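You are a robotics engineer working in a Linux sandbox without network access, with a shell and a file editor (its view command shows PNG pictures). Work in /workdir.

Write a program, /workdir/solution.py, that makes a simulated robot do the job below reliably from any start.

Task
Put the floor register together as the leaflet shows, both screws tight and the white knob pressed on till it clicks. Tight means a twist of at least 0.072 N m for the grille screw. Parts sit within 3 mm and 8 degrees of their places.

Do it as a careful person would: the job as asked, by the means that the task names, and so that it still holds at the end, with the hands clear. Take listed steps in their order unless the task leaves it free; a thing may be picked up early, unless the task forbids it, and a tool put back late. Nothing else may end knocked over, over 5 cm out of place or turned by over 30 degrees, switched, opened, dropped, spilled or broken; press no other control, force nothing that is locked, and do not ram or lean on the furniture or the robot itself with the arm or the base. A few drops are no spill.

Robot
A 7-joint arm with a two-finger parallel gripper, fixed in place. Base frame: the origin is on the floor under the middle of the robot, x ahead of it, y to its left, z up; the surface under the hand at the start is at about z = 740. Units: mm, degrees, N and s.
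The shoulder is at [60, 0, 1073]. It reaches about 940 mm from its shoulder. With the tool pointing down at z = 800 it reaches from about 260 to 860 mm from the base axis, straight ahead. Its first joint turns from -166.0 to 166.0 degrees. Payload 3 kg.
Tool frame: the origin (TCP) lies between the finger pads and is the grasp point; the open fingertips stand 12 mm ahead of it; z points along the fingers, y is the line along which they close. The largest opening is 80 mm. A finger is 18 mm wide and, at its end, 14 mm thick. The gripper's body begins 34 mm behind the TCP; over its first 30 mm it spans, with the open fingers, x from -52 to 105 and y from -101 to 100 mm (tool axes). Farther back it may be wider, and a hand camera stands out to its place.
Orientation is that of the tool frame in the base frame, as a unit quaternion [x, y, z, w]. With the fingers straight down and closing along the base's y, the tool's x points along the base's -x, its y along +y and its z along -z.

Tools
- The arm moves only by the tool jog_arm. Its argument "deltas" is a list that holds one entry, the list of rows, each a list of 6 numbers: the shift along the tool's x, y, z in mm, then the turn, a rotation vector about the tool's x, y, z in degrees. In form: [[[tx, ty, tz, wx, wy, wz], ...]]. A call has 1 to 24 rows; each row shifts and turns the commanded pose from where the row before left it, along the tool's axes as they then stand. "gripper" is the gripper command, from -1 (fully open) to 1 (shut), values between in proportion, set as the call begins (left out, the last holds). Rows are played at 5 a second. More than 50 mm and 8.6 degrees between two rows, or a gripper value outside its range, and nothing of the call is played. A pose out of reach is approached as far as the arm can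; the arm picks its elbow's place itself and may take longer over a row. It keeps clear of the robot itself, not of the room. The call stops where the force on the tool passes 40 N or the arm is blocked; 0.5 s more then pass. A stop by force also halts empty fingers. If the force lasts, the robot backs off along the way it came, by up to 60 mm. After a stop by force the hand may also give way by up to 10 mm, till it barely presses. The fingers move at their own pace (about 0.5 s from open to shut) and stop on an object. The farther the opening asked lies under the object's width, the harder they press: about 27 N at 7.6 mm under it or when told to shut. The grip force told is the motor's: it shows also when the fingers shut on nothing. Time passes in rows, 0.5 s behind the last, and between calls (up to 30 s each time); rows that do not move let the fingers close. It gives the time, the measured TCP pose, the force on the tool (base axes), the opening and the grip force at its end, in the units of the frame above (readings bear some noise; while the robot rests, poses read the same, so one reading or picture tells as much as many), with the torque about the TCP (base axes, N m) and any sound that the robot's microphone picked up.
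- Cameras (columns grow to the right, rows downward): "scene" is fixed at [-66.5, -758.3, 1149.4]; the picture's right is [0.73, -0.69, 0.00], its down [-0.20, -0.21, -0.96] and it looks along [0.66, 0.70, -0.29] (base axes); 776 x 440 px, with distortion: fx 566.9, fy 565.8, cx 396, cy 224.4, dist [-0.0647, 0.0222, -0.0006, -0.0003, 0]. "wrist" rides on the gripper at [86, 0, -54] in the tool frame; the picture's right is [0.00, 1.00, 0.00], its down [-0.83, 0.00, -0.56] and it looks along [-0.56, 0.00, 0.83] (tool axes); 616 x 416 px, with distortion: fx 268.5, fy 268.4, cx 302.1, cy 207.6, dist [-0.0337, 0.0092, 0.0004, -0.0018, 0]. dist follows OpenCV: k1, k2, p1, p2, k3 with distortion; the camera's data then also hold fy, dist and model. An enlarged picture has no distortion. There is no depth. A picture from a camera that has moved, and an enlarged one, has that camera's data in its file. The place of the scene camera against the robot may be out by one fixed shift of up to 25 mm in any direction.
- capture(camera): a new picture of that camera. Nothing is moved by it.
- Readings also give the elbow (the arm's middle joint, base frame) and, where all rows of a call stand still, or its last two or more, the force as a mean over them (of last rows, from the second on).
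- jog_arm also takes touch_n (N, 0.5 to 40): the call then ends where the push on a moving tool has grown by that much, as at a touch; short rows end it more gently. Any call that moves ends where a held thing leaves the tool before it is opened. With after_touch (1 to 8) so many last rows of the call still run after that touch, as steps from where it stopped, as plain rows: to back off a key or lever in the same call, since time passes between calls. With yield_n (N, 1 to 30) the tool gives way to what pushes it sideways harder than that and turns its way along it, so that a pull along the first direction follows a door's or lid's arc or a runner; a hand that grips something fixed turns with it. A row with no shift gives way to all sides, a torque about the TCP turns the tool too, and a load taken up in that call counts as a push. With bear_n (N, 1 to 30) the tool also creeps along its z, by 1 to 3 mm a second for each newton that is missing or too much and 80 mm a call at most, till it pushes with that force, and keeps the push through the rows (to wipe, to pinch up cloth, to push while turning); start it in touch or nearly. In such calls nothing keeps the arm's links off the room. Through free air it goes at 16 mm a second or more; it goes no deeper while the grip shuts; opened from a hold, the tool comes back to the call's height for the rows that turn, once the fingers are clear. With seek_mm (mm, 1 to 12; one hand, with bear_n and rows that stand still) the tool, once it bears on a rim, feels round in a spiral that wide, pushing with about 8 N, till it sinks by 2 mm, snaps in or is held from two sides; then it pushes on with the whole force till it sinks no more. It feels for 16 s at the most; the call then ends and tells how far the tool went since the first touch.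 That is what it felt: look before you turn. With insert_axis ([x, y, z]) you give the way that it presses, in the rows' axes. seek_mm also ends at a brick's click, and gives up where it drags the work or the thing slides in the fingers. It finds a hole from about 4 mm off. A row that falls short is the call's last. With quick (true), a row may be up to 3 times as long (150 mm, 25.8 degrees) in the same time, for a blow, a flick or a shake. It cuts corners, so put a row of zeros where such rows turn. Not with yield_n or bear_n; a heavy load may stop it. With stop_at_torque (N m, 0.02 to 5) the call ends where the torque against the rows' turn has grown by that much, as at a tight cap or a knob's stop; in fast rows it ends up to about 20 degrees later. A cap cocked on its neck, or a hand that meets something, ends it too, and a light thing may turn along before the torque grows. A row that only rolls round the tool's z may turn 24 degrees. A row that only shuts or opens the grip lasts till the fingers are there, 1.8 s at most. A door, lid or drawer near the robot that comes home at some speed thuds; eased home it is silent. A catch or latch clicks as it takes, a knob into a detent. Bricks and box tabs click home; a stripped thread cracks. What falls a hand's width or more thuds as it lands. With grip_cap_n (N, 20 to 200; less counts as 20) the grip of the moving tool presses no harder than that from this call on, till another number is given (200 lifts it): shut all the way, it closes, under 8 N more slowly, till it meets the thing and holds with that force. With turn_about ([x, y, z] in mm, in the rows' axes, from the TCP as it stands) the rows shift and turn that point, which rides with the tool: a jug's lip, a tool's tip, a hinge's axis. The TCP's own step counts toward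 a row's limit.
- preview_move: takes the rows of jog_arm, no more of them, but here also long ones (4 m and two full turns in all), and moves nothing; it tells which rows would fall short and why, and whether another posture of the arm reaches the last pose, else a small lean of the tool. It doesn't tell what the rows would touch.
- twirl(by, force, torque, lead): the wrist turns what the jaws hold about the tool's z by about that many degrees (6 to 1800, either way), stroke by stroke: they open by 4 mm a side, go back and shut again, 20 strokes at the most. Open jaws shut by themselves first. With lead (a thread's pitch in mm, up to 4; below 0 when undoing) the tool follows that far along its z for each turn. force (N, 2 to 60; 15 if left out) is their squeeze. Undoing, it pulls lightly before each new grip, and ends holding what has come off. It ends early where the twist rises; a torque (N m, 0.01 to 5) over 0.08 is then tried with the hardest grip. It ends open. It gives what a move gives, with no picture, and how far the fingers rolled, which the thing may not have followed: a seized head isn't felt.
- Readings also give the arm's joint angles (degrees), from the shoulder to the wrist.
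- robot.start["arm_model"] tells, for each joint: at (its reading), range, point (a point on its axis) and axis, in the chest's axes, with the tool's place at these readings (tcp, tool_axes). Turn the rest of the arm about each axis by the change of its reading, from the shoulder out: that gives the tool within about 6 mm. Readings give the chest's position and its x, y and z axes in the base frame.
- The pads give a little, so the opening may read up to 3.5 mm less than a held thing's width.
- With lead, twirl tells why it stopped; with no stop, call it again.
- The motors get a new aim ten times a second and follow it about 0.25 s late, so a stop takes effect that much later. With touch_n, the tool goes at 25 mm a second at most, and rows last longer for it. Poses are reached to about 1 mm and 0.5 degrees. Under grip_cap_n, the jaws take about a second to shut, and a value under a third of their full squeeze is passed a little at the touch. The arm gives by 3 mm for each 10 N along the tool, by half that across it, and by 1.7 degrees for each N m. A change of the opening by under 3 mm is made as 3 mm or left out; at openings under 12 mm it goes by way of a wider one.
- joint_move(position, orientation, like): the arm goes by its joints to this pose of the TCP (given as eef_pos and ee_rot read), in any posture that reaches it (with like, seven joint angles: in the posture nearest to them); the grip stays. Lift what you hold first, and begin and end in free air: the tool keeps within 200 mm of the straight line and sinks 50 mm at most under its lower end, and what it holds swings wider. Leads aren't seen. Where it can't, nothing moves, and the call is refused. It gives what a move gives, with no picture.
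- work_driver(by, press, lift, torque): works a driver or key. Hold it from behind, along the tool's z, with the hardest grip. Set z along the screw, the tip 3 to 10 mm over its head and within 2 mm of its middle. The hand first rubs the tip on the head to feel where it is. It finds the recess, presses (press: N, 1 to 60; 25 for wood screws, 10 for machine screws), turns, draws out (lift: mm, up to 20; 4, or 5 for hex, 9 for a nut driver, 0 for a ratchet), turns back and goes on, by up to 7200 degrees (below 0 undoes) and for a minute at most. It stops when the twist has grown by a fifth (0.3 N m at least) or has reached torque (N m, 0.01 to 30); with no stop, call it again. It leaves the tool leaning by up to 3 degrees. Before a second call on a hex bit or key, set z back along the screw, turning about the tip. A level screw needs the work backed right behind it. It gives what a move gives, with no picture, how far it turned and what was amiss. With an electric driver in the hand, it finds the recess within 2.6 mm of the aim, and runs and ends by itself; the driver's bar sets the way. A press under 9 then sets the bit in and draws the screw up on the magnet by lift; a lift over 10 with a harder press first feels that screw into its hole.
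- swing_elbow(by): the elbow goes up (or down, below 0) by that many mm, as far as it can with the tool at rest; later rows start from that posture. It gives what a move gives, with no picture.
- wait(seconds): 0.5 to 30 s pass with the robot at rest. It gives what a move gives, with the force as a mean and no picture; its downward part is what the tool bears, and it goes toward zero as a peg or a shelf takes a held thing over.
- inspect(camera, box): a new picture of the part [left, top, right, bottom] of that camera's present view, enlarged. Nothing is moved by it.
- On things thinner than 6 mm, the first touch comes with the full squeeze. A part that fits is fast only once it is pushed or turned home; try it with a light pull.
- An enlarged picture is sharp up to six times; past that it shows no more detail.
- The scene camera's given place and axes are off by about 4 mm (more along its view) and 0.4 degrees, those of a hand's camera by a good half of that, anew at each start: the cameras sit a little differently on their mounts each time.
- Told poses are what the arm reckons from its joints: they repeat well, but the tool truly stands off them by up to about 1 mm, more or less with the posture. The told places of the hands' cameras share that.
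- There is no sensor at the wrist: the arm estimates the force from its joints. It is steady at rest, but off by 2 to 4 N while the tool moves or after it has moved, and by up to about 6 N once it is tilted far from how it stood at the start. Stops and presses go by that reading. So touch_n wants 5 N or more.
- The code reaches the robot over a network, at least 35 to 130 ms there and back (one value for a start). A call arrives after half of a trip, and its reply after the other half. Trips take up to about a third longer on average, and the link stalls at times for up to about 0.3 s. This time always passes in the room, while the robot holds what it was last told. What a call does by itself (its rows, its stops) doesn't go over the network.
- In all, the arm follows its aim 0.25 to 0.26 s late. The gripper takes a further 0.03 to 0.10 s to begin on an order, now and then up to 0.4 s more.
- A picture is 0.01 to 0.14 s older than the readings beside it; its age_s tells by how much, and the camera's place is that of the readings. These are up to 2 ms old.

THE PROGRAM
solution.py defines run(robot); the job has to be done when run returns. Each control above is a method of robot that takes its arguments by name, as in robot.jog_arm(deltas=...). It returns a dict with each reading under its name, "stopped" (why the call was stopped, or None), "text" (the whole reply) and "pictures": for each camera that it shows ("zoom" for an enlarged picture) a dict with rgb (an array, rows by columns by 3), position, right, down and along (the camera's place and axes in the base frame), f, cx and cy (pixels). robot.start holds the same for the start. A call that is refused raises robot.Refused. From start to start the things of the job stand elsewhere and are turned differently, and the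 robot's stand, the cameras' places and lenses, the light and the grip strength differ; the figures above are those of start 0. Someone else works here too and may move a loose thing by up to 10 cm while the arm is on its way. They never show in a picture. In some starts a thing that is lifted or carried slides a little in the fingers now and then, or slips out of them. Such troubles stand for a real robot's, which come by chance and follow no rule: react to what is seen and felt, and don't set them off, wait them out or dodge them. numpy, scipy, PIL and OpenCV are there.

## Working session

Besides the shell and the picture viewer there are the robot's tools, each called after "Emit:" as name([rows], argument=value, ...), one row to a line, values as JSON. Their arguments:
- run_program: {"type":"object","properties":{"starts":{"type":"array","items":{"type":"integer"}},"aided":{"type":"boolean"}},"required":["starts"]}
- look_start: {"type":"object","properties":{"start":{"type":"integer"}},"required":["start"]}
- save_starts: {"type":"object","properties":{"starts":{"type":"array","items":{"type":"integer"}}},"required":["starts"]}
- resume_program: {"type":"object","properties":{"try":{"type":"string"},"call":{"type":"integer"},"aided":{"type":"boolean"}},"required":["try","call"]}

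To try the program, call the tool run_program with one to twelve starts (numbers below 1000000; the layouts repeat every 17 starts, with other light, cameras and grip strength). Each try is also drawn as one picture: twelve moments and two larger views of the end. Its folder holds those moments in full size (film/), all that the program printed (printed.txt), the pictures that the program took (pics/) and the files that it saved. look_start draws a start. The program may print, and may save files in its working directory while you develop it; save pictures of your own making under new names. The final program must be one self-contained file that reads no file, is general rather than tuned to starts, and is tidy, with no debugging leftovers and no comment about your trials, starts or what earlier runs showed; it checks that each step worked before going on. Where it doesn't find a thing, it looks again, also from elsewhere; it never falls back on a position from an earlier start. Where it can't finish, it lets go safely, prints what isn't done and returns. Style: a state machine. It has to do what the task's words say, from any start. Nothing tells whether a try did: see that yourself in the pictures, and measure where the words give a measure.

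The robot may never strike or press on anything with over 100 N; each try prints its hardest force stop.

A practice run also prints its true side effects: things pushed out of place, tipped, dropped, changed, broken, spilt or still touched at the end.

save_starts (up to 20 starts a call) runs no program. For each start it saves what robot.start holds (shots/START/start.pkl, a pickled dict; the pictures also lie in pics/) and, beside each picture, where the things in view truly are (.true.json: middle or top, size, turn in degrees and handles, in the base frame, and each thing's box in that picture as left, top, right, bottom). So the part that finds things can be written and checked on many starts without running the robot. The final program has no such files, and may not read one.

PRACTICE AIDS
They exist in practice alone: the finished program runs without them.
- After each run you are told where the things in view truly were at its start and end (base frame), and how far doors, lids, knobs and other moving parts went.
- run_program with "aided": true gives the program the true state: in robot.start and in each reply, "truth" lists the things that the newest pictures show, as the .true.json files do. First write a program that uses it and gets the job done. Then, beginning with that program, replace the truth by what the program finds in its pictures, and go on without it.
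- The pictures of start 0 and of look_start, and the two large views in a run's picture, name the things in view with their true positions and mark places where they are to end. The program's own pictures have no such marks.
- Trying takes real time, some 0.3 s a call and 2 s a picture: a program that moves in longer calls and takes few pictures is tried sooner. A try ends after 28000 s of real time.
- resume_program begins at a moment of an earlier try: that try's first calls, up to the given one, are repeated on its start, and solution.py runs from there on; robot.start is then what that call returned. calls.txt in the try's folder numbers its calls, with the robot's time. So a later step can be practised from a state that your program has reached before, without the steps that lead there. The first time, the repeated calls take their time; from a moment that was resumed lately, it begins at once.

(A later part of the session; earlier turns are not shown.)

```bash
cd /workdir && cp -r dev dev_bak9 && cat dev/p0_base.py dev/p1_vision.py
```

```text
"""Assembles a floor register: louvers, tie bar, grille, two screws and the slide knob.

All lengths are mm and all angles degrees. Poses are 4x4 matrices; a part's pose has its origin
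under the part's middle and x along the register's length.
"""
import collections
import contextlib
import functools
import itertools
import math
from typing import NamedTuple

import cv2
import numpy as np
from scipy.spatial.transform import Rotation

TABLE = 740.0
UP = np.array([0.0, 0.0, 1.0])


class Trouble(Exception):
    """A step went wrong in a way that a fresh look may mend."""


class OutOfReach(Trouble):
    """The arm fell short of a pose."""


# ---------------------------------------------------------------- geometry

def unit(v):
    v = np.asarray(v, float)
    return v / np.maximum(np.linalg.norm(v, axis=-1, keepdims=True), 1e-9)


def wrap(angle, period=360.0):
    return (angle + period / 2) % period - period / 2


def turn(vector):
    """Rotation matrix of a rotation vector."""
    return cv2.Rodrigues(np.radians(np.asarray(vector, float)))[0]


def turn_vector(rot):
    return Rotation.from_matrix(rot).as_rotvec(degrees=True)


def turn_z(angle):
    return turn([0, 0, angle])


def turn_onto(a, b):
    """The shortest rotation that takes direction a to direction b."""
    a, b = unit(a), unit(b)
    axis = np.cross(a, b)
    if np.linalg.norm(axis) < 1e-8:
        axis = np.cross(a, [0.6, 0.8, 0.0])
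    return turn(unit(axis) * angle_between(a, b))


def angle_between(a, b):
    return math.degrees(math.acos(np.clip(unit(a) @ unit(b), -1, 1)))


def heading(v):
    return math.degrees(math.atan2(v[1], v[0]))


def make_pose(position, rot=None):
    pose = np.eye(4)
    pose[:3, 3] = position
    if rot is not None:
        pose[:3, :3] = rot
    return pose


def flat_pose(x, y, yaw, z=TABLE):
    return make_pose([x, y, z], turn_z(yaw))


def inverse(pose):
    return make_pose(-pose[:3, :3].T @ pose[:3, 3], pose[:3, :3].T)


def apply(pose, points):
    return np.asarray(points, float) @ pose[:3, :3].T + pose[:3, 3]


def shifted(pose, shift):
    return make_pose(pose[:3, 3] + shift, pose[:3, :3])


def raised(pose, height):
    return shifted(pose, height * UP)


def nudged(pose, step):
    """The pose after a shift and a turn, both in its own axes."""
    return pose @ make_pose(step[:3], turn(step[3:6]))


def offset(pose, other):
    """The step that nudges pose to other."""
    relative = inverse(pose) @ other
    return np.r_[relative[:3, 3], turn_vector(relative[:3, :3])]


def yaw_of(pose):
    return heading(pose[:3, 0])


def meeting(rays, near):
    """The point nearest to all (origin, direction) rays; near settles what they leave open."""
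    across = [np.eye(3) - np.outer(ray, ray) for _, ray in rays]
    return np.linalg.solve(sum(across) + 1e-3 * np.eye(3),
                           sum(a @ eye for a, (eye, _) in zip(across, rays)) + 1e-3 * near)


def hand_down(yaw, tilt=0.0, roll=0.0):
    """Fingers down, the camera looking toward yaw; tilt lifts the fingers that way."""
    return turn_z(yaw) @ turn([0, -tilt, 0]) @ turn([roll, 0, 0]) @ np.diag([-1.0, 1.0, -1.0])


def slant_of(direction):
    """By how much a direction in the tool's axes points off the fingers' line, toward the camera."""
    return math.degrees(math.atan2(direction[0], direction[2]))


def hand_yaw(pose):
    """The hand's yaw, unwrapped as the last joint reaches it."""
    middle = heading(pose[:3, 3]) + 45
    return middle + wrap(heading(pose[:3, 1]) - 90 - middle)


# ---------------------------------------------------------------- seeing

def box(x, y, z):
    """Corners of a box; each argument is a range, or a half width about zero."""
    spans = [s if isinstance(s, tuple) else (-s, s) for s in (x, y, z)]
    return np.array([[a, b, c] for a in spans[0] for b in spans[1] for c in spans[2]], float)


def drum(axis, profile, middle=(0, 0, 0), sides=24):
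    """Corners of a round convex solid along an axis (0 to 2), from (place, radius) pairs."""
    angles = np.linspace(0, 2 * np.pi, sides, endpoint=False)
    rings = [np.stack([np.full(sides, float(at)), r * np.cos(angles), r * np.sin(angles)], 1)
             for at, r in profile]
    return np.roll(np.concatenate(rings), axis, 1) + middle


def box_gaps(corners, points):
    """How far points lie from a box; below zero inside it."""
    beyond = np.abs(points - corners.mean(0)) - np.ptp(corners, axis=0) / 2
    return np.linalg.norm(np.maximum(beyond, 0), axis=-1) + np.minimum(beyond.max(-1), 0)


def sample(image, pixels):
    pixels = np.asarray(pixels, np.float32)
    grid = pixels.reshape(len(pixels), -1, 2)
    return cv2.remap(image, grid, None, cv2.INTER_LINEAR,
                     borderMode=cv2.BORDER_REPLICATE).reshape(pixels.shape[:-1])


def depth_in(polygon, pixels):
    """How far pixels lie inside a convex polygon; below zero outside."""
    sides = unit(np.roll(polygon, -1, 0) - polygon)
    away = pixels[:, None] - polygon
    return (sides[:, 0] * away[..., 1] - sides[:, 1] * away[..., 0]).min(1)


class Lens:
    """A camera at a pose whose axes are right, down and along."""

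    def __init__(self, shot, pose):
        self.pose = pose
        self.focal = np.array([shot["f"], shot.get("fy", shot["f"])], float)
        self.centre = np.array([shot["cx"], shot["cy"]], float) - 0.5
        self.bend = np.array(shot.get("dist", np.zeros(5)), float)
        self.size = np.array(shot["rgb"].shape[1::-1])

    @property
    def eye(self):
        return self.pose[:3, 3]

    def bent(self, flat):
        k1, k2, p1, p2, k3 = self.bend
        x, y = flat[..., 0], flat[..., 1]
        r2 = np.minimum(x * x + y * y, 4.0)
        swell = 1 + r2 * (k1 + r2 * (k2 + r2 * k3))
        return np.stack([x * swell + 2 * p1 * x * y + p2 * (r2 + 2 * x * x),
                         y * swell + 2 * p2 * x * y + p1 * (r2 + 2 * y * y)], -1)

    def flatten(self, points):
        local = apply(inverse(self.pose), points)
        return local[..., :2] / np.maximum(local[..., 2:], 1.0)

    def project(self, points):
        return self.bent(self.flatten(points)) * self.focal + self.centre

    def ray(self, pixel):
        seen = flat = (np.asarray(pixel, float) - self.centre) / self.focal
        for _ in range(5):
            flat = flat + seen - self.bent(flat)
        return unit(self.pose[:3, :3] @ np.r_[flat, 1.0])

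    def on_level(self, pixel, z):
        ray = self.ray(pixel)
        return self.eye + ray * (z - self.eye[2]) / ray[2]

    def shows(self, pixels, margin=3):
        return np.all((pixels > margin) & (pixels < self.size - 1 - margin), -1)

    def pixels_per_mm(self, point):
        return self.focal[0] / max(apply(inverse(self.pose), point)[2], 20.0)


class Picture(Lens):
    """A picture, with maps ("tones") in each of which one material is near 1 and wood near 0."""

    # Weights of the red-to-green and green-to-blue hues, and the lowest level.
    TONES = {"copper": (4.0, 0.0, -0.2), "red": (1.8, -1.3, -0.2), "brass": (-2.2, 2.0, -0.2),
             "pale": (-1.5, -4.5, -0.5), "sallow": (1.5, 4.5, -0.2)}

    def __init__(self, shot, pose, tint=(0.0, 0.0), hiders=()):
        super().__init__(shot, pose)
        self.logs = np.log(cv2.GaussianBlur(shot["rgb"].astype(np.float32), (0, 0), 0.7) + 6)
        self.tint = tint
        self.hiders = list(hiders)
        self.tones = {}

    def hues(self):
        return self.logs[..., 0] - self.logs[..., 1], self.logs[..., 1] - self.logs[..., 2]

    def tone(self, name):
        if name not in self.tones:
            if name in ("dark", "steel", "bright"):
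                light = np.exp(self.logs).mean(2)
                level = (1 - light / np.percentile(light, 80)) * (-2.5 if name == "bright" else 1.2)
                level = np.clip(level, -0.4, 1.2)
            elif name == "black":
                level = self.tone("dark") - np.clip(self.tone("dark"), 0, 1) * np.clip(
                    cv2.GaussianBlur(self.tone("copper"), (0, 0), 1), 0, 1)
            elif name == "grey":
                level = self.tone("pale") + 0.8 * np.clip(self.tone("dark"), 0, 0.6)
            elif name == "shade":
                level = -1.2 * self.logs.mean(2)
            elif name == "lit red":
                red, green = np.exp(self.logs[..., 0]), np.exp(self.logs[..., 1])
                level = 1.2 * np.log(np.clip(3 * (red - green), 0, red) + 10)
            elif name == "white":
                level = 2.2 * (self.logs[..., 2] - np.percentile(self.logs[..., 2], 65))
            else:
                *weights, lowest = self.TONES[name]
                level = np.clip(sum(weight * (hue - base) for weight, hue, base
                                    in zip(weights, self.hues(), self.tint)), lowest, 1.2)
                if name == "pale":
                    level = np.minimum(level, np.maximum(2 * (0.75 - self.tone("dark")), -0.1))
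            self.tones[name] = level.astype(np.float32)
        return self.tones[name]

    def speck(self, tone, point, reach, areas):
        """The middle pixel of the patch of a tone, of such an area, that is nearest the point."""
        scale = self.pixels_per_mm(point)
        patches = cv2.GaussianBlur(self.tone(tone), (0, 0), 0.4 * scale) * self.free_mask([]) > 0.7
        _, _, stats, middles = cv2.connectedComponentsWithStats(patches.astype(np.uint8))
        found = [(np.linalg.norm(middle - self.project(point)) / scale, tuple(middle))
                 for middle, area in zip(middles[1:], stats[1:, cv2.CC_STAT_AREA] / scale ** 2)
                 if areas[0] < area < areas[1]]
        return np.array(min(found)[1]) if found and min(found)[0] < reach else None

    def hull(self, points):
        flat = self.flatten(points)
        order = cv2.convexHull(flat.astype(np.float32), returnPoints=False)[:, 0]
        return flat[order], order

    def hidden(self, points, solids, margin):
        """Which points fall within so many pixels of the solids' images."""
        flat = self.flatten(points)
        hidden = np.zeros(len(flat), bool)
        for solid in solids:
            hidden |= depth_in(self.hull(solid)[0], flat) > -margin / self.focal[0]
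        return hidden

    def free_mask(self, hiders):
        mask = np.ones(self.size[::-1], np.float32)
        for solid in self.hiders + list(hiders):
            ring = solid[self.hull(solid)[1]]
            corners = self.project(np.linspace(ring, np.roll(ring, -1, 0), 6, axis=1))
            cv2.fillPoly(mask, [np.clip(corners, -9000, 9000).reshape(-1, 2).astype(np.int32)], 0.0)
        return mask


class Shape:
    """A part as convex solids, each with its tone (None where a solid only hides others)."""

    def __init__(self, *solids, sharp=None):
        self.solids = solids
        self.sharp = sharp
        self.corners = np.concatenate([corners for _, corners in solids])
        self.middle = (self.corners.min(0) + self.corners.max(0)) / 2

    def placed(self, pose):
        return [apply(pose, corners) for _, corners in self.solids]

    def outline(self, picture, pose, hiders):
        """Per tone: points of the visible outline (part's axes), their pixels and normals."""
        placed = self.placed(pose)
        for index, (tone, corners) in enumerate(self.solids):
            if tone is None:
                continue
            ring = corners[picture.hull(placed[index])[1]]
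            ring = np.r_[ring, ring[:1]]
            lengths = np.linalg.norm(np.diff(picture.flatten(apply(pose, ring)), axis=0), axis=1)
            run = np.r_[0, np.cumsum(np.minimum(lengths * picture.focal[0], 1500))]
            marks = np.arange(1.0, run[-1] - 0.3, max(3.0, run[-1] / 400))
            if len(marks) < 4:
                continue
            points, ahead = (np.stack([np.interp(at, run, ring[:, k]) for k in range(3)], 1)
                             for at in (marks, marks + 0.2))
            world = apply(pose, points)
            pixels = picture.project(world)
            along = unit(picture.project(apply(pose, ahead)) - pixels)
            keep = picture.shows(pixels) & ~picture.hidden(world, picture.hiders + hiders, 3)
            keep &= ~picture.hidden(world, placed[:index] + placed[index + 1:], 1)
            if self.sharp:
                keep &= self.sharp(points)
            if keep.any():
                yield tone, points[keep], pixels[keep], along[keep, ::-1] * [1, -1]


def find_edges(tone, pixels, normals, reach, blur):
    """Along each normal: where the tone falls most, and by how much."""
    pitch = max(0.5, blur / 2)
    span = int(math.ceil(reach / pitch))
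    steps = np.arange(-span - 4, span + 5) * pitch
    levels = sample(tone, pixels[:, None] + steps[:, None] * normals[:, None])
    falls = (levels[:, 1:-5] + levels[:, 2:-4] - levels[:, 4:-2] - levels[:, 5:-1]) / 2
    steps = steps[3:-3]
    best = 1 + np.argmax((falls * (1 - 0.4 * (steps / steps[-1]) ** 2))[:, 1:-1], 1)
    before, peak, after = (falls[np.arange(len(falls)), best + k] for k in (-1, 0, 1))
    nudge = np.clip((after - before) / np.maximum(2 * (2 * peak - before - after), 1e-6), -1, 1)
    return steps[best] + nudge * pitch, peak


class Fit(NamedTuple):
    pose: np.ndarray
    score: float
    count: int


def fit_shape(shape, pictures, guess, spread, reach, hiders=(), slack=0.4):
    """Moves a shape until its outline lies on the pictures' edges.

    spread tells how far each of the six coordinates may be off the guess (0: not at all), reach
    how far the edges are sought. The score is the share of the outline that meets an edge.
    """
    spread = np.array(spread, float)
    free = np.flatnonzero(spread)
    step = np.zeros(6)
    met = np.zeros(0)
    for share in (1, 1, 0.6, 0.4, 0.25, 0.15, 0, 0):
        pose = nudged(guess, step)
        probes = [nudged(guess, step + 0.01 * np.eye(6)[k]) for k in free]
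        rows = []
        for picture in pictures:
            scale = picture.pixels_per_mm(apply(pose, shape.middle))
            close = max(1.0, slack * scale)
            near = max(2 * close, share * reach * scale)
            for tone, points, pixels, normals in shape.outline(picture, pose, list(hiders)):
                gaps, falls = find_edges(picture.tone(tone), pixels, normals, near,
                                         max(near / 6, min(close, 2.0)))
                slopes = [((picture.project(apply(probe, points)) - pixels) * normals).sum(1) * 100
                          for probe in probes]
                rows.append(np.column_stack([gaps / close, falls, np.full(len(gaps), near / close)]
                                            + [slope / close for slope in slopes]))
        if not rows:
            return Fit(guess, 0.0, 0)
        rows = np.concatenate(rows)
        gaps, falls, near, slopes = rows[:, 0], rows[:, 1], rows[:, 2], rows[:, 3:]
        trust = np.clip(falls / 0.3 - 0.2, 0, 1) * 200 / max(len(gaps), 50)
        change = np.zeros(len(free))
        for width in (0.6, 0.4, 0.25, 0.25):
            weights = trust / (1 + ((gaps - slopes @ change) / (near * width)) ** 2) ** 2
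            stiff = spread[free] ** -2
            change = np.linalg.solve((slopes.T * weights) @ slopes + np.diag(stiff),
                                     slopes.T @ (weights * gaps) - stiff * step[free])
        step[free] += change
        met = (np.abs(gaps - slopes @ change) < 1) & (falls > 0.12)
    return Fit(nudged(guess, step), float(met.mean()), len(met))


def best_fit(fits):
    return max(fits, key=lambda fit: fit.score, default=Fit(None, 0.0, 0))


def fit_by_sight_lines(shape, pictures, guess):
    """Shifts a small shape to where the lines of sight meet along which each picture shows it."""
    fits = [fit_shape(shape, [picture], guess, (4, 4, 4, 0, 0, 0), 6, slack=0.3) for picture in pictures]
    rays = [(picture.eye, unit(apply(fit.pose, shape.middle) - picture.eye))
            for picture, fit in zip(pictures, fits)]
    middle = apply(guess, shape.middle)
    return Fit(shifted(guess, meeting(rays, middle) - middle), np.mean([fit.score for fit in fits]),
               sum(fit.count for fit in fits))


def filling(solid, pose, pictures):
    """How much of a solid's inside shows its tone: 1 for all of it."""
    tone, corners = solid
    core = apply(pose, corners.mean(0) + np.concatenate(
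        [share * (corners - corners.mean(0)) for share in (0.1, 0.3, 0.5, 0.7)]))
    return np.mean([np.clip(sample(picture.tone(tone), picture.project(core)) / 0.7, 0, 1)
                    for picture in pictures])


def votes_for(pictures, tone, points, widest, hiders):
    """For each point: how many pictures show the tone there, in a patch no wider than widest."""
    middle, votes = points.mean(0), np.zeros(len(points), int)
    for index, picture in enumerate(pictures):
        level = picture.tone(tone)
        size = int(widest * picture.pixels_per_mm(middle))
        level = level - np.maximum(cv2.morphologyEx(level, cv2.MORPH_OPEN, np.ones((size, size))), 0)
        toned = cv2.dilate(level, np.ones((3, 3))) * picture.free_mask(hiders) > 0.55
        running = np.flatnonzero(votes >= index - 1)
        pixels = picture.project(points[running])
        shown = picture.shows(pixels)
        columns, rows = np.rint(pixels[shown]).astype(int).T
        votes[running[shown]] += toned[rows, columns]
    return votes


def line_through(points, radius, length, chance):
    """The ends of the stretch of line that most points lie near, and which points these are."""
    first, second = points[chance.integers(len(points), size=(2, 400))][:, :, None]
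    away, along = points - (first + second) / 2, unit(second - first + 0.1)
    near = (np.linalg.norm(np.cross(away, along), axis=-1) < radius) & (
        np.abs((away * along).sum(-1)) < 0.6 * length)
    near = near[near.sum(1).argmax()]
    middle = points[near].mean(0)
    along = np.linalg.svd(points[near] - middle, full_matrices=False)[2][0]
    return middle + np.outer(np.percentile((points[near] - middle) @ along, (1, 99)), along), near


def outline_contrast(shape, pictures, spots, rot):
    """For each spot: how much darker a shape of flat polygons is just inside than just outside."""
    pairs = []
    for _, corners in shape.solids:
        edge = np.concatenate(np.linspace(corners, np.roll(corners, -1, 0), 4)[:-1])
        inward = 8 * unit(corners.mean(0) - edge)
        pairs.append(np.stack([edge + inward, edge - inward], 1))
    points = spots[:, None, None] + np.concatenate(pairs) @ rot.T
    total, count = 0.0, 20.0
    for picture in pictures:
        pixels = picture.project(points)
        seen = np.all((sample(picture.free_mask([]), pixels) > 0.99) & picture.shows(pixels), -1)
        shades = sample(cv2.GaussianBlur(picture.tone("shade"), (0, 0), 1.5), pixels)
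        total = total + (np.clip(shades[..., 0] - shades[..., 1], -0.4, 0.4) * seen).sum(1)
        count = count + seen.sum(1)
    return total / count


class Plan:
    """Pictures laid flat on a level rectangle: area is a pose, half its half sizes."""

    def __init__(self, pictures, area, half, pitch, hiders=()):
        self.pictures, self.area, self.pitch = pictures, area, pitch
        axes = [np.arange(-h, h + pitch / 2, pitch) for h in half]
        self.grid = apply(area, np.stack(np.meshgrid(*axes, [0.0]), -1)[:, :, 0])
        self.pixels = [picture.project(self.grid) for picture in pictures]
        self.weights = np.array([
            (sample(picture.free_mask(hiders), pixels) > 0.99) * picture.shows(pixels, 1)
            * unit(picture.eye - self.grid)[..., 2] ** 4 * picture.pixels_per_mm(area[:3, 3])
            for picture, pixels in zip(pictures, self.pixels)])
        self.seen = self.weights.max(0) > 0

    def lay(self, images):
        layers = np.array([sample(image, pixels) for image, pixels in zip(images, self.pixels)])
        return np.take_along_axis(layers, self.weights.argmax(0)[None], 0)[0] * self.seen

    def stencil(self, solids, yaw, band):
        """A kernel: the mean inside the solids less that in a band round them."""
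        flats = [(corners @ turn_z(yaw).T)[:, :2] / self.pitch for corners in solids]
        half = (np.abs(np.concatenate(flats)).max(0) + band / self.pitch).astype(int) + 2
        inside = np.zeros(2 * half[::-1] + 1, np.uint8)
        for flat in flats:
            cv2.fillConvexPoly(inside, cv2.convexHull(((flat + half) * 8).astype(np.int32)), 1, shift=3)
        gap = cv2.distanceTransform(1 - inside, cv2.DIST_L2, 3) * self.pitch
        around = (gap > self.pitch) & (gap <= self.pitch + band)
        return (inside / inside.sum() - around / around.sum()).astype(np.float32)

    def search(self, shape, yaws, band, apart, most, least):
        """The best matches of a shape lying flat, as (pose of the level, score)."""
        names = sorted({tone for tone, _ in shape.solids if tone})
        tones = {name: np.clip(self.lay([p.tone(name) for p in self.pictures]), -0.3, 1)
                 for name in names}
        best = np.full(self.seen.shape, -1.0, np.float32)
        best_yaw = np.zeros(self.seen.shape)
        for yaw in yaws:
            score = np.min([
                cv2.filter2D(tones[name], -1, borderType=cv2.BORDER_CONSTANT, kernel=self.stencil(
                    [corners for tone, corners in shape.solids if tone == name], yaw, band))
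                for name in names], 0)
            best_yaw[score > best] = yaw
            best = np.maximum(best, score)
        matches = []
        while len(matches) < most and best.max() > least:
            row, column = np.unravel_index(best.argmax(), best.shape)
            pose = flat_pose(*self.grid[row, column, :2], yaw_of(self.area) + best_yaw[row, column])
            matches.append((pose, float(best[row, column])))
            cv2.ellipse(best, (int(column), int(row)), (np.ones(2) * apart / self.pitch).astype(int),
                        best_yaw[row, column], 0, 360, -1.0, -1)
        return matches
```

```bash
cd /workdir && cat dev/p2_parts.py dev/p3_arm.py
```

```text
# ---------------------------------------------------------------- the parts

def both_sides(tone, corners, axis):
    return (tone, corners), (tone, corners * np.where(np.arange(3) == axis, -1, 1))


RIM_HEIGHT = 56.0
FRAME = Shape(("dark", box(153, 55, (0, 55.2))), ("dark", box(173, 14, (53, 55.2))),
              sharp=lambda points: points[:, 2] > 52.5)
FRAME_RIM = Shape(*[("black", corners) for _, corners in FRAME.solids], sharp=FRAME.sharp)
FRAME_WALLS = Shape(*both_sides("dark", box(153, (46, 55), (0, RIM_HEIGHT)), 1),
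                    *both_sides("dark", box((145, 153), 55, (0, RIM_HEIGHT)), 0))
UPPER_WALLS = Shape(*both_sides(None, box((150, 153), 55, (20, RIM_HEIGHT)), 0))
LOUVER = Shape(("brass", drum(1, [(-51, 2.6), (51, 2.6)], (-17.1, 0, 2.5))),
               ("pale", box((-15, 20), 44.2, (0, 1.2))), (None, box(8.5, 6.5, (0, 21))))
BLADE = Shape(("pale", box(17.5, 44.2, (0, 1.2))))
ROD = Shape(LOUVER.solids[0], LOUVER.solids[2])
BAR = Shape(("red", box(138, 2, (1, 19))), ("red", box(7.5, 2, (18, 42.7))),
            ("red", box(2.5, 2, (42, 54))))
BAR_BACK = Shape(*BAR.solids, sharp=lambda points: points[:, 2] > 17)
STEM_END = Shape(("lit red", box(2.9, 2, (53, 53.1))))
GRILLE = Shape(*both_sides("copper", box(174.5, (47, 68.8), (7, 11)), 1),
               *both_sides("copper", box(146, (47, 50), (2, 11)), 1),
               *both_sides("copper", box((143.8, 174.5), 68.8, (7, 11)), 0),
               *both_sides("copper", box(31, (4.1, 11), (8, 11)), 1),
               *both_sides("copper", box((30, 146), 5.3, (6.5, 11)), 0),
               *both_sides("copper", box((30.2, 34), 47, (7, 11)), 0))
GRILLE_RIM = Shape(("copper", box(174.3, 68.7, (7, 11))))
KNOB = Shape(("pale", drum(2, [(17.8, 8.05), (18, 8)])))
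KNOB_FOOT = Shape(("pale", drum(2, [(0, 9.6), (14, 9.6)], sides=48)),
                  sharp=lambda points: points[:, 2] < 0.2)
KNOB_BODY = Shape(("white", drum(2, [(0, 9.95), (14.2, 10), (18, 7.6)], sides=48)))
# A screw's origin is the middle of its head; x runs toward its tip.
SCREW = Shape(("brass", drum(0, [(-2, 3.5), (-0.8, 4.4), (2, 4.4)])),
              ("brass", drum(0, [(2, 2.3), (16.9, 2.3), (18, 1.7)])))
HEAD = Shape(SCREW.solids[0])
CROWN = Shape(SCREW.solids[0], sharp=lambda points: points[:, 0] < 0)
HOLE = Shape(("shade", drum(2, [(-0.55, 3.0), (-0.5, 3.0)])))
SCREW_LIE = (0, 0, 4.4, 0, 9, 0)
# The driver's origin is the point of its axis where it is gripped; x runs toward its tip.
DRIVER = Shape(("brass", drum(0, [(-25, 5.1), (-22, 12.2), (-17, 16), (-10, 16.2)])),
               ("dark", drum(0, [(-10, 16.2), (27, 16.5), (53.5, 11.6)])),
               ("brass", drum(0, [(53.5, 11.6), (71, 12.8), (76, 10)])),
               ("steel", drum(0, [(76, 2.7), (173.5, 2.7), (178.5, 0.8)])))
DRIVER_LIE = (0, 0, 16.2, 0, 1.8, 0)
DRIVER_CAPS = Shape(DRIVER.solids[0], DRIVER.solids[2],
                    sharp=lambda points: np.abs(points[:, 0] - 22) > 32.5)
BIT = Shape((None, drum(0, [(-100, 2.7), (-16, 2.7)])),
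            ("shade", drum(0, [(-15, 2.95), (-8, 2.95), (0, 0.4)])))
TIPS = {"screw": 18.0, "driver": 178.5, "knob": 0.0}
BLOCK = Shape(("sallow", box(45, 18, (0, 19))))
# The leaflet is known by the four drawings in its lower row; its origin is under its front edge.
LEAFLET_LEAN = make_pose([0, 0, 0], turn([-26.7, 0, 0]))
LEAFLET = Shape(*[("shade", apply(LEAFLET_LEAN, [[x, 0, up] for x, up in drawing])) for drawing in (
    ((-195, 62), (-112, 38), (-103, 68), (-186, 89)), ((-99, 12), (2, 12), (2, 74), (-99, 97)),
    ((9, 76), (88, 50), (99, 80), (18, 101)), ((107, 52), (197, 52), (197, 88), (107, 88)))])


def fingertips(width):
    """The rounded ends of both fingers, in the tool's axes."""
    side = [(8.5, -9), (8.5, 8), (7.6, 11.1), (5.6, 12.3), (3, 12.5)]
    tip = np.array([[s * x, y, z] for x, z in side for s in (1, -1)
                    for y in (width / 2, width / 2 + 11)])
    return [tip, tip * [1, -1, 1]]


def finger_solids(width):
    """All of the fingers that can hide something from the wrist camera."""
    pad = box(9, (width / 2, width / 2 + 15), (-10, 12.5))
    shank = box(11, (width / 2, width / 2 + 27), (-36, -9))
    return [solid * [1, side, 1] for solid in (pad, shank) for side in (1, -1)]


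def skin(corners, pitch):
    """Points all over the faces of a box."""
    low, high = corners.min(0), corners.max(0)
    counts = np.ceil((high - low) / pitch).astype(int) + 1
    shares = np.stack(np.meshgrid(*[np.linspace(0, 1, n) for n in counts]), -1).reshape(-1, 3)
    return low + shares[np.any((shares == 0) | (shares == 1), 1)] * (high - low)


@functools.lru_cache(maxsize=None)
def hand_skin(width):
    """Points over the fingers, the gripper's body, its plug, the camera and the wrist."""
    inner = width / 2
    finger = np.concatenate([skin(box(6, (inner, inner + 14), (9, 12.5)), 4),
                             skin(box(8.5, (inner, inner + 14), (-9, 10)), 4),
                             skin(box(10, (inner + 2, inner + 19), (-20, -9)), 6),
                             skin(box(11, (inner + 2, inner + 27), (-34, -20)), 7)])
    return np.concatenate([finger, finger * [1, -1, 1],
                           skin(box(22, 101, (-48, -34)), 8), skin(box(27, 101, (-68, -48)), 12),
                           skin(box(32, 101, (-130, -68)), 16),
                           skin(box((-52, -32), 20, (-95, -46)), 10),
                           skin(box((68, 108), 20, (-80, -37)), 10),
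                           skin(box((32, 70), 20, (-90, -55)), 14),
                           skin(box(55, 55, (-290, -130)), 28)])


# The room that each kind of thing takes, as boxes in its own axes.
BULK = {
    "frame": [box(153, 55, (0, RIM_HEIGHT)), box(173, 14, (0, RIM_HEIGHT)),
              box(115, 75, (0, 12)), box(175, 30, (0, 12))],
    "leaflet": [box(212, (-2, 120), (0, 300))],
    "wall": [box((-900, -585), (30, 200), (0, 1200))],
    "grille": [box(175, 69, (0, 11))],
    "tie bar": [box(138, 2, (0, 20)), box(8, 5, (0, 54))],
    "stand": [box(122, 20, (0, 18))],
    "driver": [box((-24, 81), 17, 17), box((81, 180), 4, 4)],
    "louver": [box((-20, -14), 51, (0, 5.2)), box((-15, 20), 44.5, (0, 1.5)), box(8, 6, (0, 21))],
    "knob": [box(10, 10, (0, 18))],
    "block": [box(46, 19, (0, 19))],
    "screw": [box((-2, 18), 4.5, 4.5)],
    "head": [box(5, 5, (0, 9))],
}
BULK["fitted louver"] = BULK["louver"]
TABLE_TOP = box((-575, 555), (-272, 395), 999)
HOLLOWS = {"frame": box(150, 49, 500), "grille": box(30, 47, 500)}


# ---------------------------------------------------------------- arm and camera

def way(start, goal, step, turn_step=8.0, fewest=0.5):
    """Poses from start to goal; the hand turns the way that its last joint allows."""
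    swing = hand_yaw(goal) - hand_yaw(start)
    if np.linalg.norm(offset(start, goal)[3:]) < 30:
        swing = wrap(swing)
    lean = turn_vector(start[:3, :3].T @ turn_z(-swing) @ goal[:3, :3])
    shift = goal[:3, 3] - start[:3, 3]
    count = math.ceil(max(np.linalg.norm(shift) / step, math.hypot(swing, np.linalg.norm(lean))
                          * (1.4 if abs(swing) > 5 < np.linalg.norm(lean) else 1) / turn_step, fewest))
    return [make_pose(start[:3, 3] + shift * share,
                      turn_z(swing * share) @ start[:3, :3] @ turn(lean * share))
            for share in np.arange(1, count + 1) / count]


class Arm:
    """Moves the tool. pose is where it stands, aim where it was last sent."""

    def __init__(self, robot):
        self.robot = robot
        self.sounds = []
        self.caution = 1.0
        self.take(robot.start)
        self.aim = self.pose
        self.wrist_range = robot.start["arm_model"]["range"][6]
        chest = np.array(robot.start["chest position"], float)
        self.shoulder = chest + robot.start["arm_model"]["point"][1] @ np.array(
            robot.start["chest axes"], float)

    def take(self, reply):
        self.reply = reply
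        self.pose = make_pose(reply["eef_pos"], Rotation.from_quat(reply["ee_rot"]).as_matrix())
        self.width = float(reply["grip_width"])
        if reply.get("heard"):
            self.sounds.append(str(reply["heard"]))

    @property
    def height(self):
        return self.pose[2, 3] - TABLE

    def strain(self, pose):
        """0 for a pose that is easy to reach; above 1 for one that is likely out of reach."""
        fingers = pose[:3, 2]
        back = self.shoulder - (pose[:3, 3] - 207 * fingers)
        back -= 88 * unit(back - (back @ fingers) * fingers)
        stretch = np.linalg.norm(back)
        twist = abs(hand_yaw(pose) - heading(pose[:3, 3]) - 45)
        slope = math.acos(min(1, (stretch ** 2 + 48200) / (786 * stretch))) + math.asin(back[2] / stretch)
        bend = math.degrees(slope + math.atan2(-fingers[:2] @ unit(back[:2]), -fingers[2]))
        return self.caution * max(0, (stretch - 670) / 44, (300 - stretch) / 80, (twist - 125) / 31,
                                  (bend - 98) / 27)

    def play(self, poses, **options):
        """Runs through the poses and tells why it stopped early, or None."""
        for first in range(0, len(poses), 24):
            chunk = [self.aim] + poses[first:first + 24]
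            rows = [offset(a, b).tolist() for a, b in zip(chunk, chunk[1:])]
            self.take(self.robot.jog_arm(deltas=[rows], **options))
            self.aim = chunk[-1]
            if self.reply["stopped"]:
                self.aim = self.pose
                return self.reply["stopped"]
        return None

    def rest(self, seconds=0.5):
        self.take(self.robot.wait(seconds=seconds))

    def go(self, *goals, step=40.0, turn_step=8.0, **options):
        """Through free air to the goals, one after the other."""
        poses = [self.aim]
        for goal in goals:
            poses += way(poses[-1], goal, step, turn_step)
        stopped = self.play(poses[1:] + poses[-1:] * 2, **options)
        if stopped:
            raise Trouble(f"the arm stopped: {stopped}")
        miss = offset(self.pose, self.aim)
        if np.linalg.norm(miss[:3]) > 5 or np.linalg.norm(miss[3:]) > 2.5:
            self.aim = self.pose
            if np.linalg.norm(miss[:3]) > 15 or np.linalg.norm(miss[3:]) > 5:
                raise OutOfReach("the arm did not reach its pose")

    def settle(self, goal, within=(0.7, 0.5, 0.8), tries=4, **options):
        """Goes to a near goal and corrects until the readings agree with it."""
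        self.go(goal, step=10, **options)
        for _ in range(tries):
            miss = offset(self.pose, goal)
            if np.all(np.abs(miss[:3]) < within) and np.linalg.norm(miss[3:]) < 0.4:
                break
            self.go(nudged(self.aim, miss), step=10, **options)

    def feel(self, shift, force=8.0, step=1.5):
        """Moves by shift unless the tool meets something; tells whether it did."""
        stopped = self.play(way(self.aim, shifted(self.aim, shift), step), touch_n=force)
        if stopped and self.slipped():
            raise Trouble(f"the arm stopped: {stopped}")
        return bool(stopped)

    def slipped(self):
        return "left the tool" in str(self.reply["stopped"])

    def do(self, control, **options):
        """Runs a control that moves the arm by itself, and gives what it told."""
        self.take(getattr(self.robot, control)(**options))
        self.aim = self.pose
        return self.reply["text"]

    def unwind(self):
        """Rolls the hand until its last joint is well clear of its stops."""
        excess = self.reply["joint angles"][6] - np.mean(self.wrist_range)
        roll = np.clip(excess, -100, 100) - excess
        self.play([nudged(self.aim, [0, 0, 0, 0, 0, roll * share])
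                   for share in (0.2, 0.4, 0.6, 0.8, 1, 1, 1)])

    def rise(self, height, step=12.0):
        self.go(raised(self.aim, height), step=step)

    def grip(self, width):
        self.play([self.aim] * 3, gripper=float(np.clip(1 - width / 40, -1, 1)))
        return self.width


class Camera:
    """The wrist camera. mount is its pose in the tool's axes."""

    def __init__(self, robot, arm):
        self.robot, self.arm = robot, arm
        self.shot = robot.start["pictures"]["wrist"]
        self.mount = inverse(arm.pose) @ self.told_pose(self.shot)
        self.roll = np.eye(3)
        self.tint = (0.0, 0.0)

    @staticmethod
    def told_pose(shot):
        axes = np.stack([shot["right"], shot["down"], shot["along"]], 1)
        return make_pose(shot["position"], Rotation.from_matrix(axes).as_matrix())

    def shoot(self, points):
        """The whole view, or an enlarged part of it that holds the points."""
        if points is not None:
            lens = Lens(self.shot, self.arm.pose @ self.mount)
            pixels = np.clip(lens.project(points), 0, lens.size)
            low, high = pixels.min(0), pixels.max(0)
            size = lens.size * max(1 / 6, np.max((high - low) / lens.size))
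            corner = np.clip((low + high - size) / 2, 0, lens.size - size)
            if size[0] < 0.9 * lens.size[0]:
                window = [int(v) for v in np.r_[corner, corner + size]]
                return self.robot.inspect(camera="wrist", box=window), "zoom"
        return self.robot.capture(camera="wrist"), "wrist"

    def take(self, points=None):
        self.arm.rest()
        reply, name = self.shoot(points)
        shot, hand = reply["pictures"][name], self.arm.pose
        pose = make_pose(apply(hand, self.mount[:3, 3]), self.told_pose(shot)[:3, :3] @ self.roll)
        return Picture(shot, pose, self.tint,
                       [apply(hand, solid) for solid in finger_solids(self.arm.width)])

    def calibrate(self, least):
        """Finds the camera's place on the hand from the open fingertips; tells whether it did."""
        width, mount = self.arm.width, self.mount
        picture = self.take(apply(self.arm.pose, box(14, width / 2 + 12, (-9, 17))))
        picture.pose, picture.hiders = np.eye(4), []

        def near_pads(points):
            points = apply(mount, points)
            return (np.abs(points[:, 1]) < width / 2 + 8) & (points[:, 2] > -6)

        tips = Shape(*[("dark", apply(inverse(mount), tip)) for tip in fingertips(width)],
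                     sharp=near_pads)
        fit = best_fit(fit_shape(tips, [picture], make_pose(guess), (3, 3, 4, 0, 0, 0.3), 4, slack=0.25)
                       for guess in itertools.product((0, 3.5, -3.5), (0, 3.5, -3.5), (0, 6, -6)))
        if fit.score > least:
            self.mount = mount @ inverse(fit.pose)
            self.roll = self.roll @ fit.pose[:3, :3].T
        return fit.score > least

    def vantage(self, target, distance, yaw, elevation):
        """The hand's pose from which the camera looks at the target."""
        ahead = angle_between(self.mount[:3, 2], UP)
        rot = hand_down(yaw, 90 - ahead - elevation)
        return make_pose(target - rot @ (self.mount[:3, 3] + distance * self.mount[:3, 2]), rot)


# ---------------------------------------------------------------- the bench

class Thing:
    def __init__(self, kind, pose):
        self.kind, self.pose = kind, pose
        self.setbacks = 0

    @property
    def place(self):
        return self.pose[:3, 3]

    def boxes(self):
        pose = self.pose @ LEAFLET_LEAN if self.kind == "leaflet" else self.pose
        return [(pose, corners) for corners in BULK[self.kind]]

    def solids(self, margin=0.0):
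        return [apply(pose, corners + margin * np.sign(corners - corners.mean(0)))
                for pose, corners in self.boxes()]

    def gaps(self, points):
        return np.min([box_gaps(corners, apply(inverse(pose), points))
                       for pose, corners in self.boxes()], 0)

    def distance(self, points, hollow=False):
        """The least distance of the points from this thing; below zero inside it."""
        gaps = self.gaps(points)
        if hollow and self.kind in HOLLOWS:
            gaps = np.maximum(gaps, -box_gaps(HOLLOWS[self.kind], apply(inverse(self.pose), points)))
        return float(gaps.min())


class Bench:
    """What is known to stand on the table. pose lies under the frame, y away from the robot."""

    def __init__(self, pose):
        self.pose = pose
        self.things = [Thing("wall", pose)]

    def at(self, x, y, z=0.0):
        return apply(self.pose, [x, y, z])

    def bears(self, points):
        """Which points lie over the table."""
        return box_gaps(TABLE_TOP, apply(inverse(self.pose), points)) < 0

    def all(self, kind):
        return [thing for thing in self.things if thing.kind == kind]

    def add(self, kind, pose):
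        self.things.append(Thing(kind, pose))
        return self.things[-1]

    def forget(self, *things):
        self.things = [thing for thing in self.things if thing not in things]

    def hiders(self, but=(), margin=0.0):
        return [solid for thing in self.things if thing not in but and thing.kind != "wall"
                for solid in thing.solids(margin)]

    def hides(self, point, eye):
        """Whether the register or the leaflet stands in the line of sight to a point outside it."""
        sights = [thing.gaps(np.linspace(point, eye, 60)) for thing in self.things
                  if thing.kind in ("frame", "grille", "leaflet")]
        return any(gaps[0] > 0 and gaps.min() < min(gaps[0] - 1, 6) for gaps in sights)

    def level_under(self, point):
        """The height of the surface that a small thing at this point rests on."""
        level = TABLE
        for solid in self.hiders(self.all("screw")):
            outline = cv2.convexHull(solid[:, :2].astype(np.float32))[:, 0]
            if solid[:, 2].max() < point[2] - 1 and depth_in(outline, point[None, :2])[0] > -3:
                level = max(level, solid[:, 2].max())
        return level

    def room(self, hand, width, but=(), load=(), spare=0.0):
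        """The free room round the hand and its load, 40 at most; spare lifts fingers and load."""
        local = hand_skin(2 * math.ceil(width / 2))
        points = apply(hand, local)
        fingers = local[:, 2] > -15
        points[fingers, 2] += spare
        room = min(40.0, points[~fingers, 2].min() - TABLE)
        if len(load):
            points = np.r_[points, apply(hand, load) + spare * UP]
            room = min(room, points[:, 2].min() - TABLE)
        for thing in self.things:
            if thing not in but:
                corners = np.concatenate(thing.solids())
                reach = max(room, 0)
                near = points[np.all((points > corners.min(0) - reach) & (points < corners.max(0) + reach), 1)]
                if len(near):
                    room = min(room, thing.distance(near, hollow=True))
        return room

    def way_round(self, start, goal, margin):
        """The corners of a short way that keeps from over the register as far as it can."""
        ends = apply(inverse(self.pose), [start, goal])[:, :2]
        half = np.array([175, 69]) + margin
        posts = [[x, -half[1]] for x in (-half[0], half[0], *ends[:, 0])] + [half, half * [-1, 1]]

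        def cost(corners):
            points = np.linspace(corners[:-1], corners[1:], 40)
            over = np.all(np.abs(points) < half - 1, -1).mean(0)
            return np.linalg.norm(np.diff(corners, axis=0), axis=1) @ (1 + 5 * over) + 20 * len(corners)

        corners = min((np.array([ends[0], *via, ends[1]]) for count in (0, 1, 2)
                       for via in itertools.permutations(posts, count)
                       if count < 2 or min(via[0][1], via[1][1]) < 0), key=cost)
        return np.array([self.at(x, y)[:2] for x, y in corners])
```

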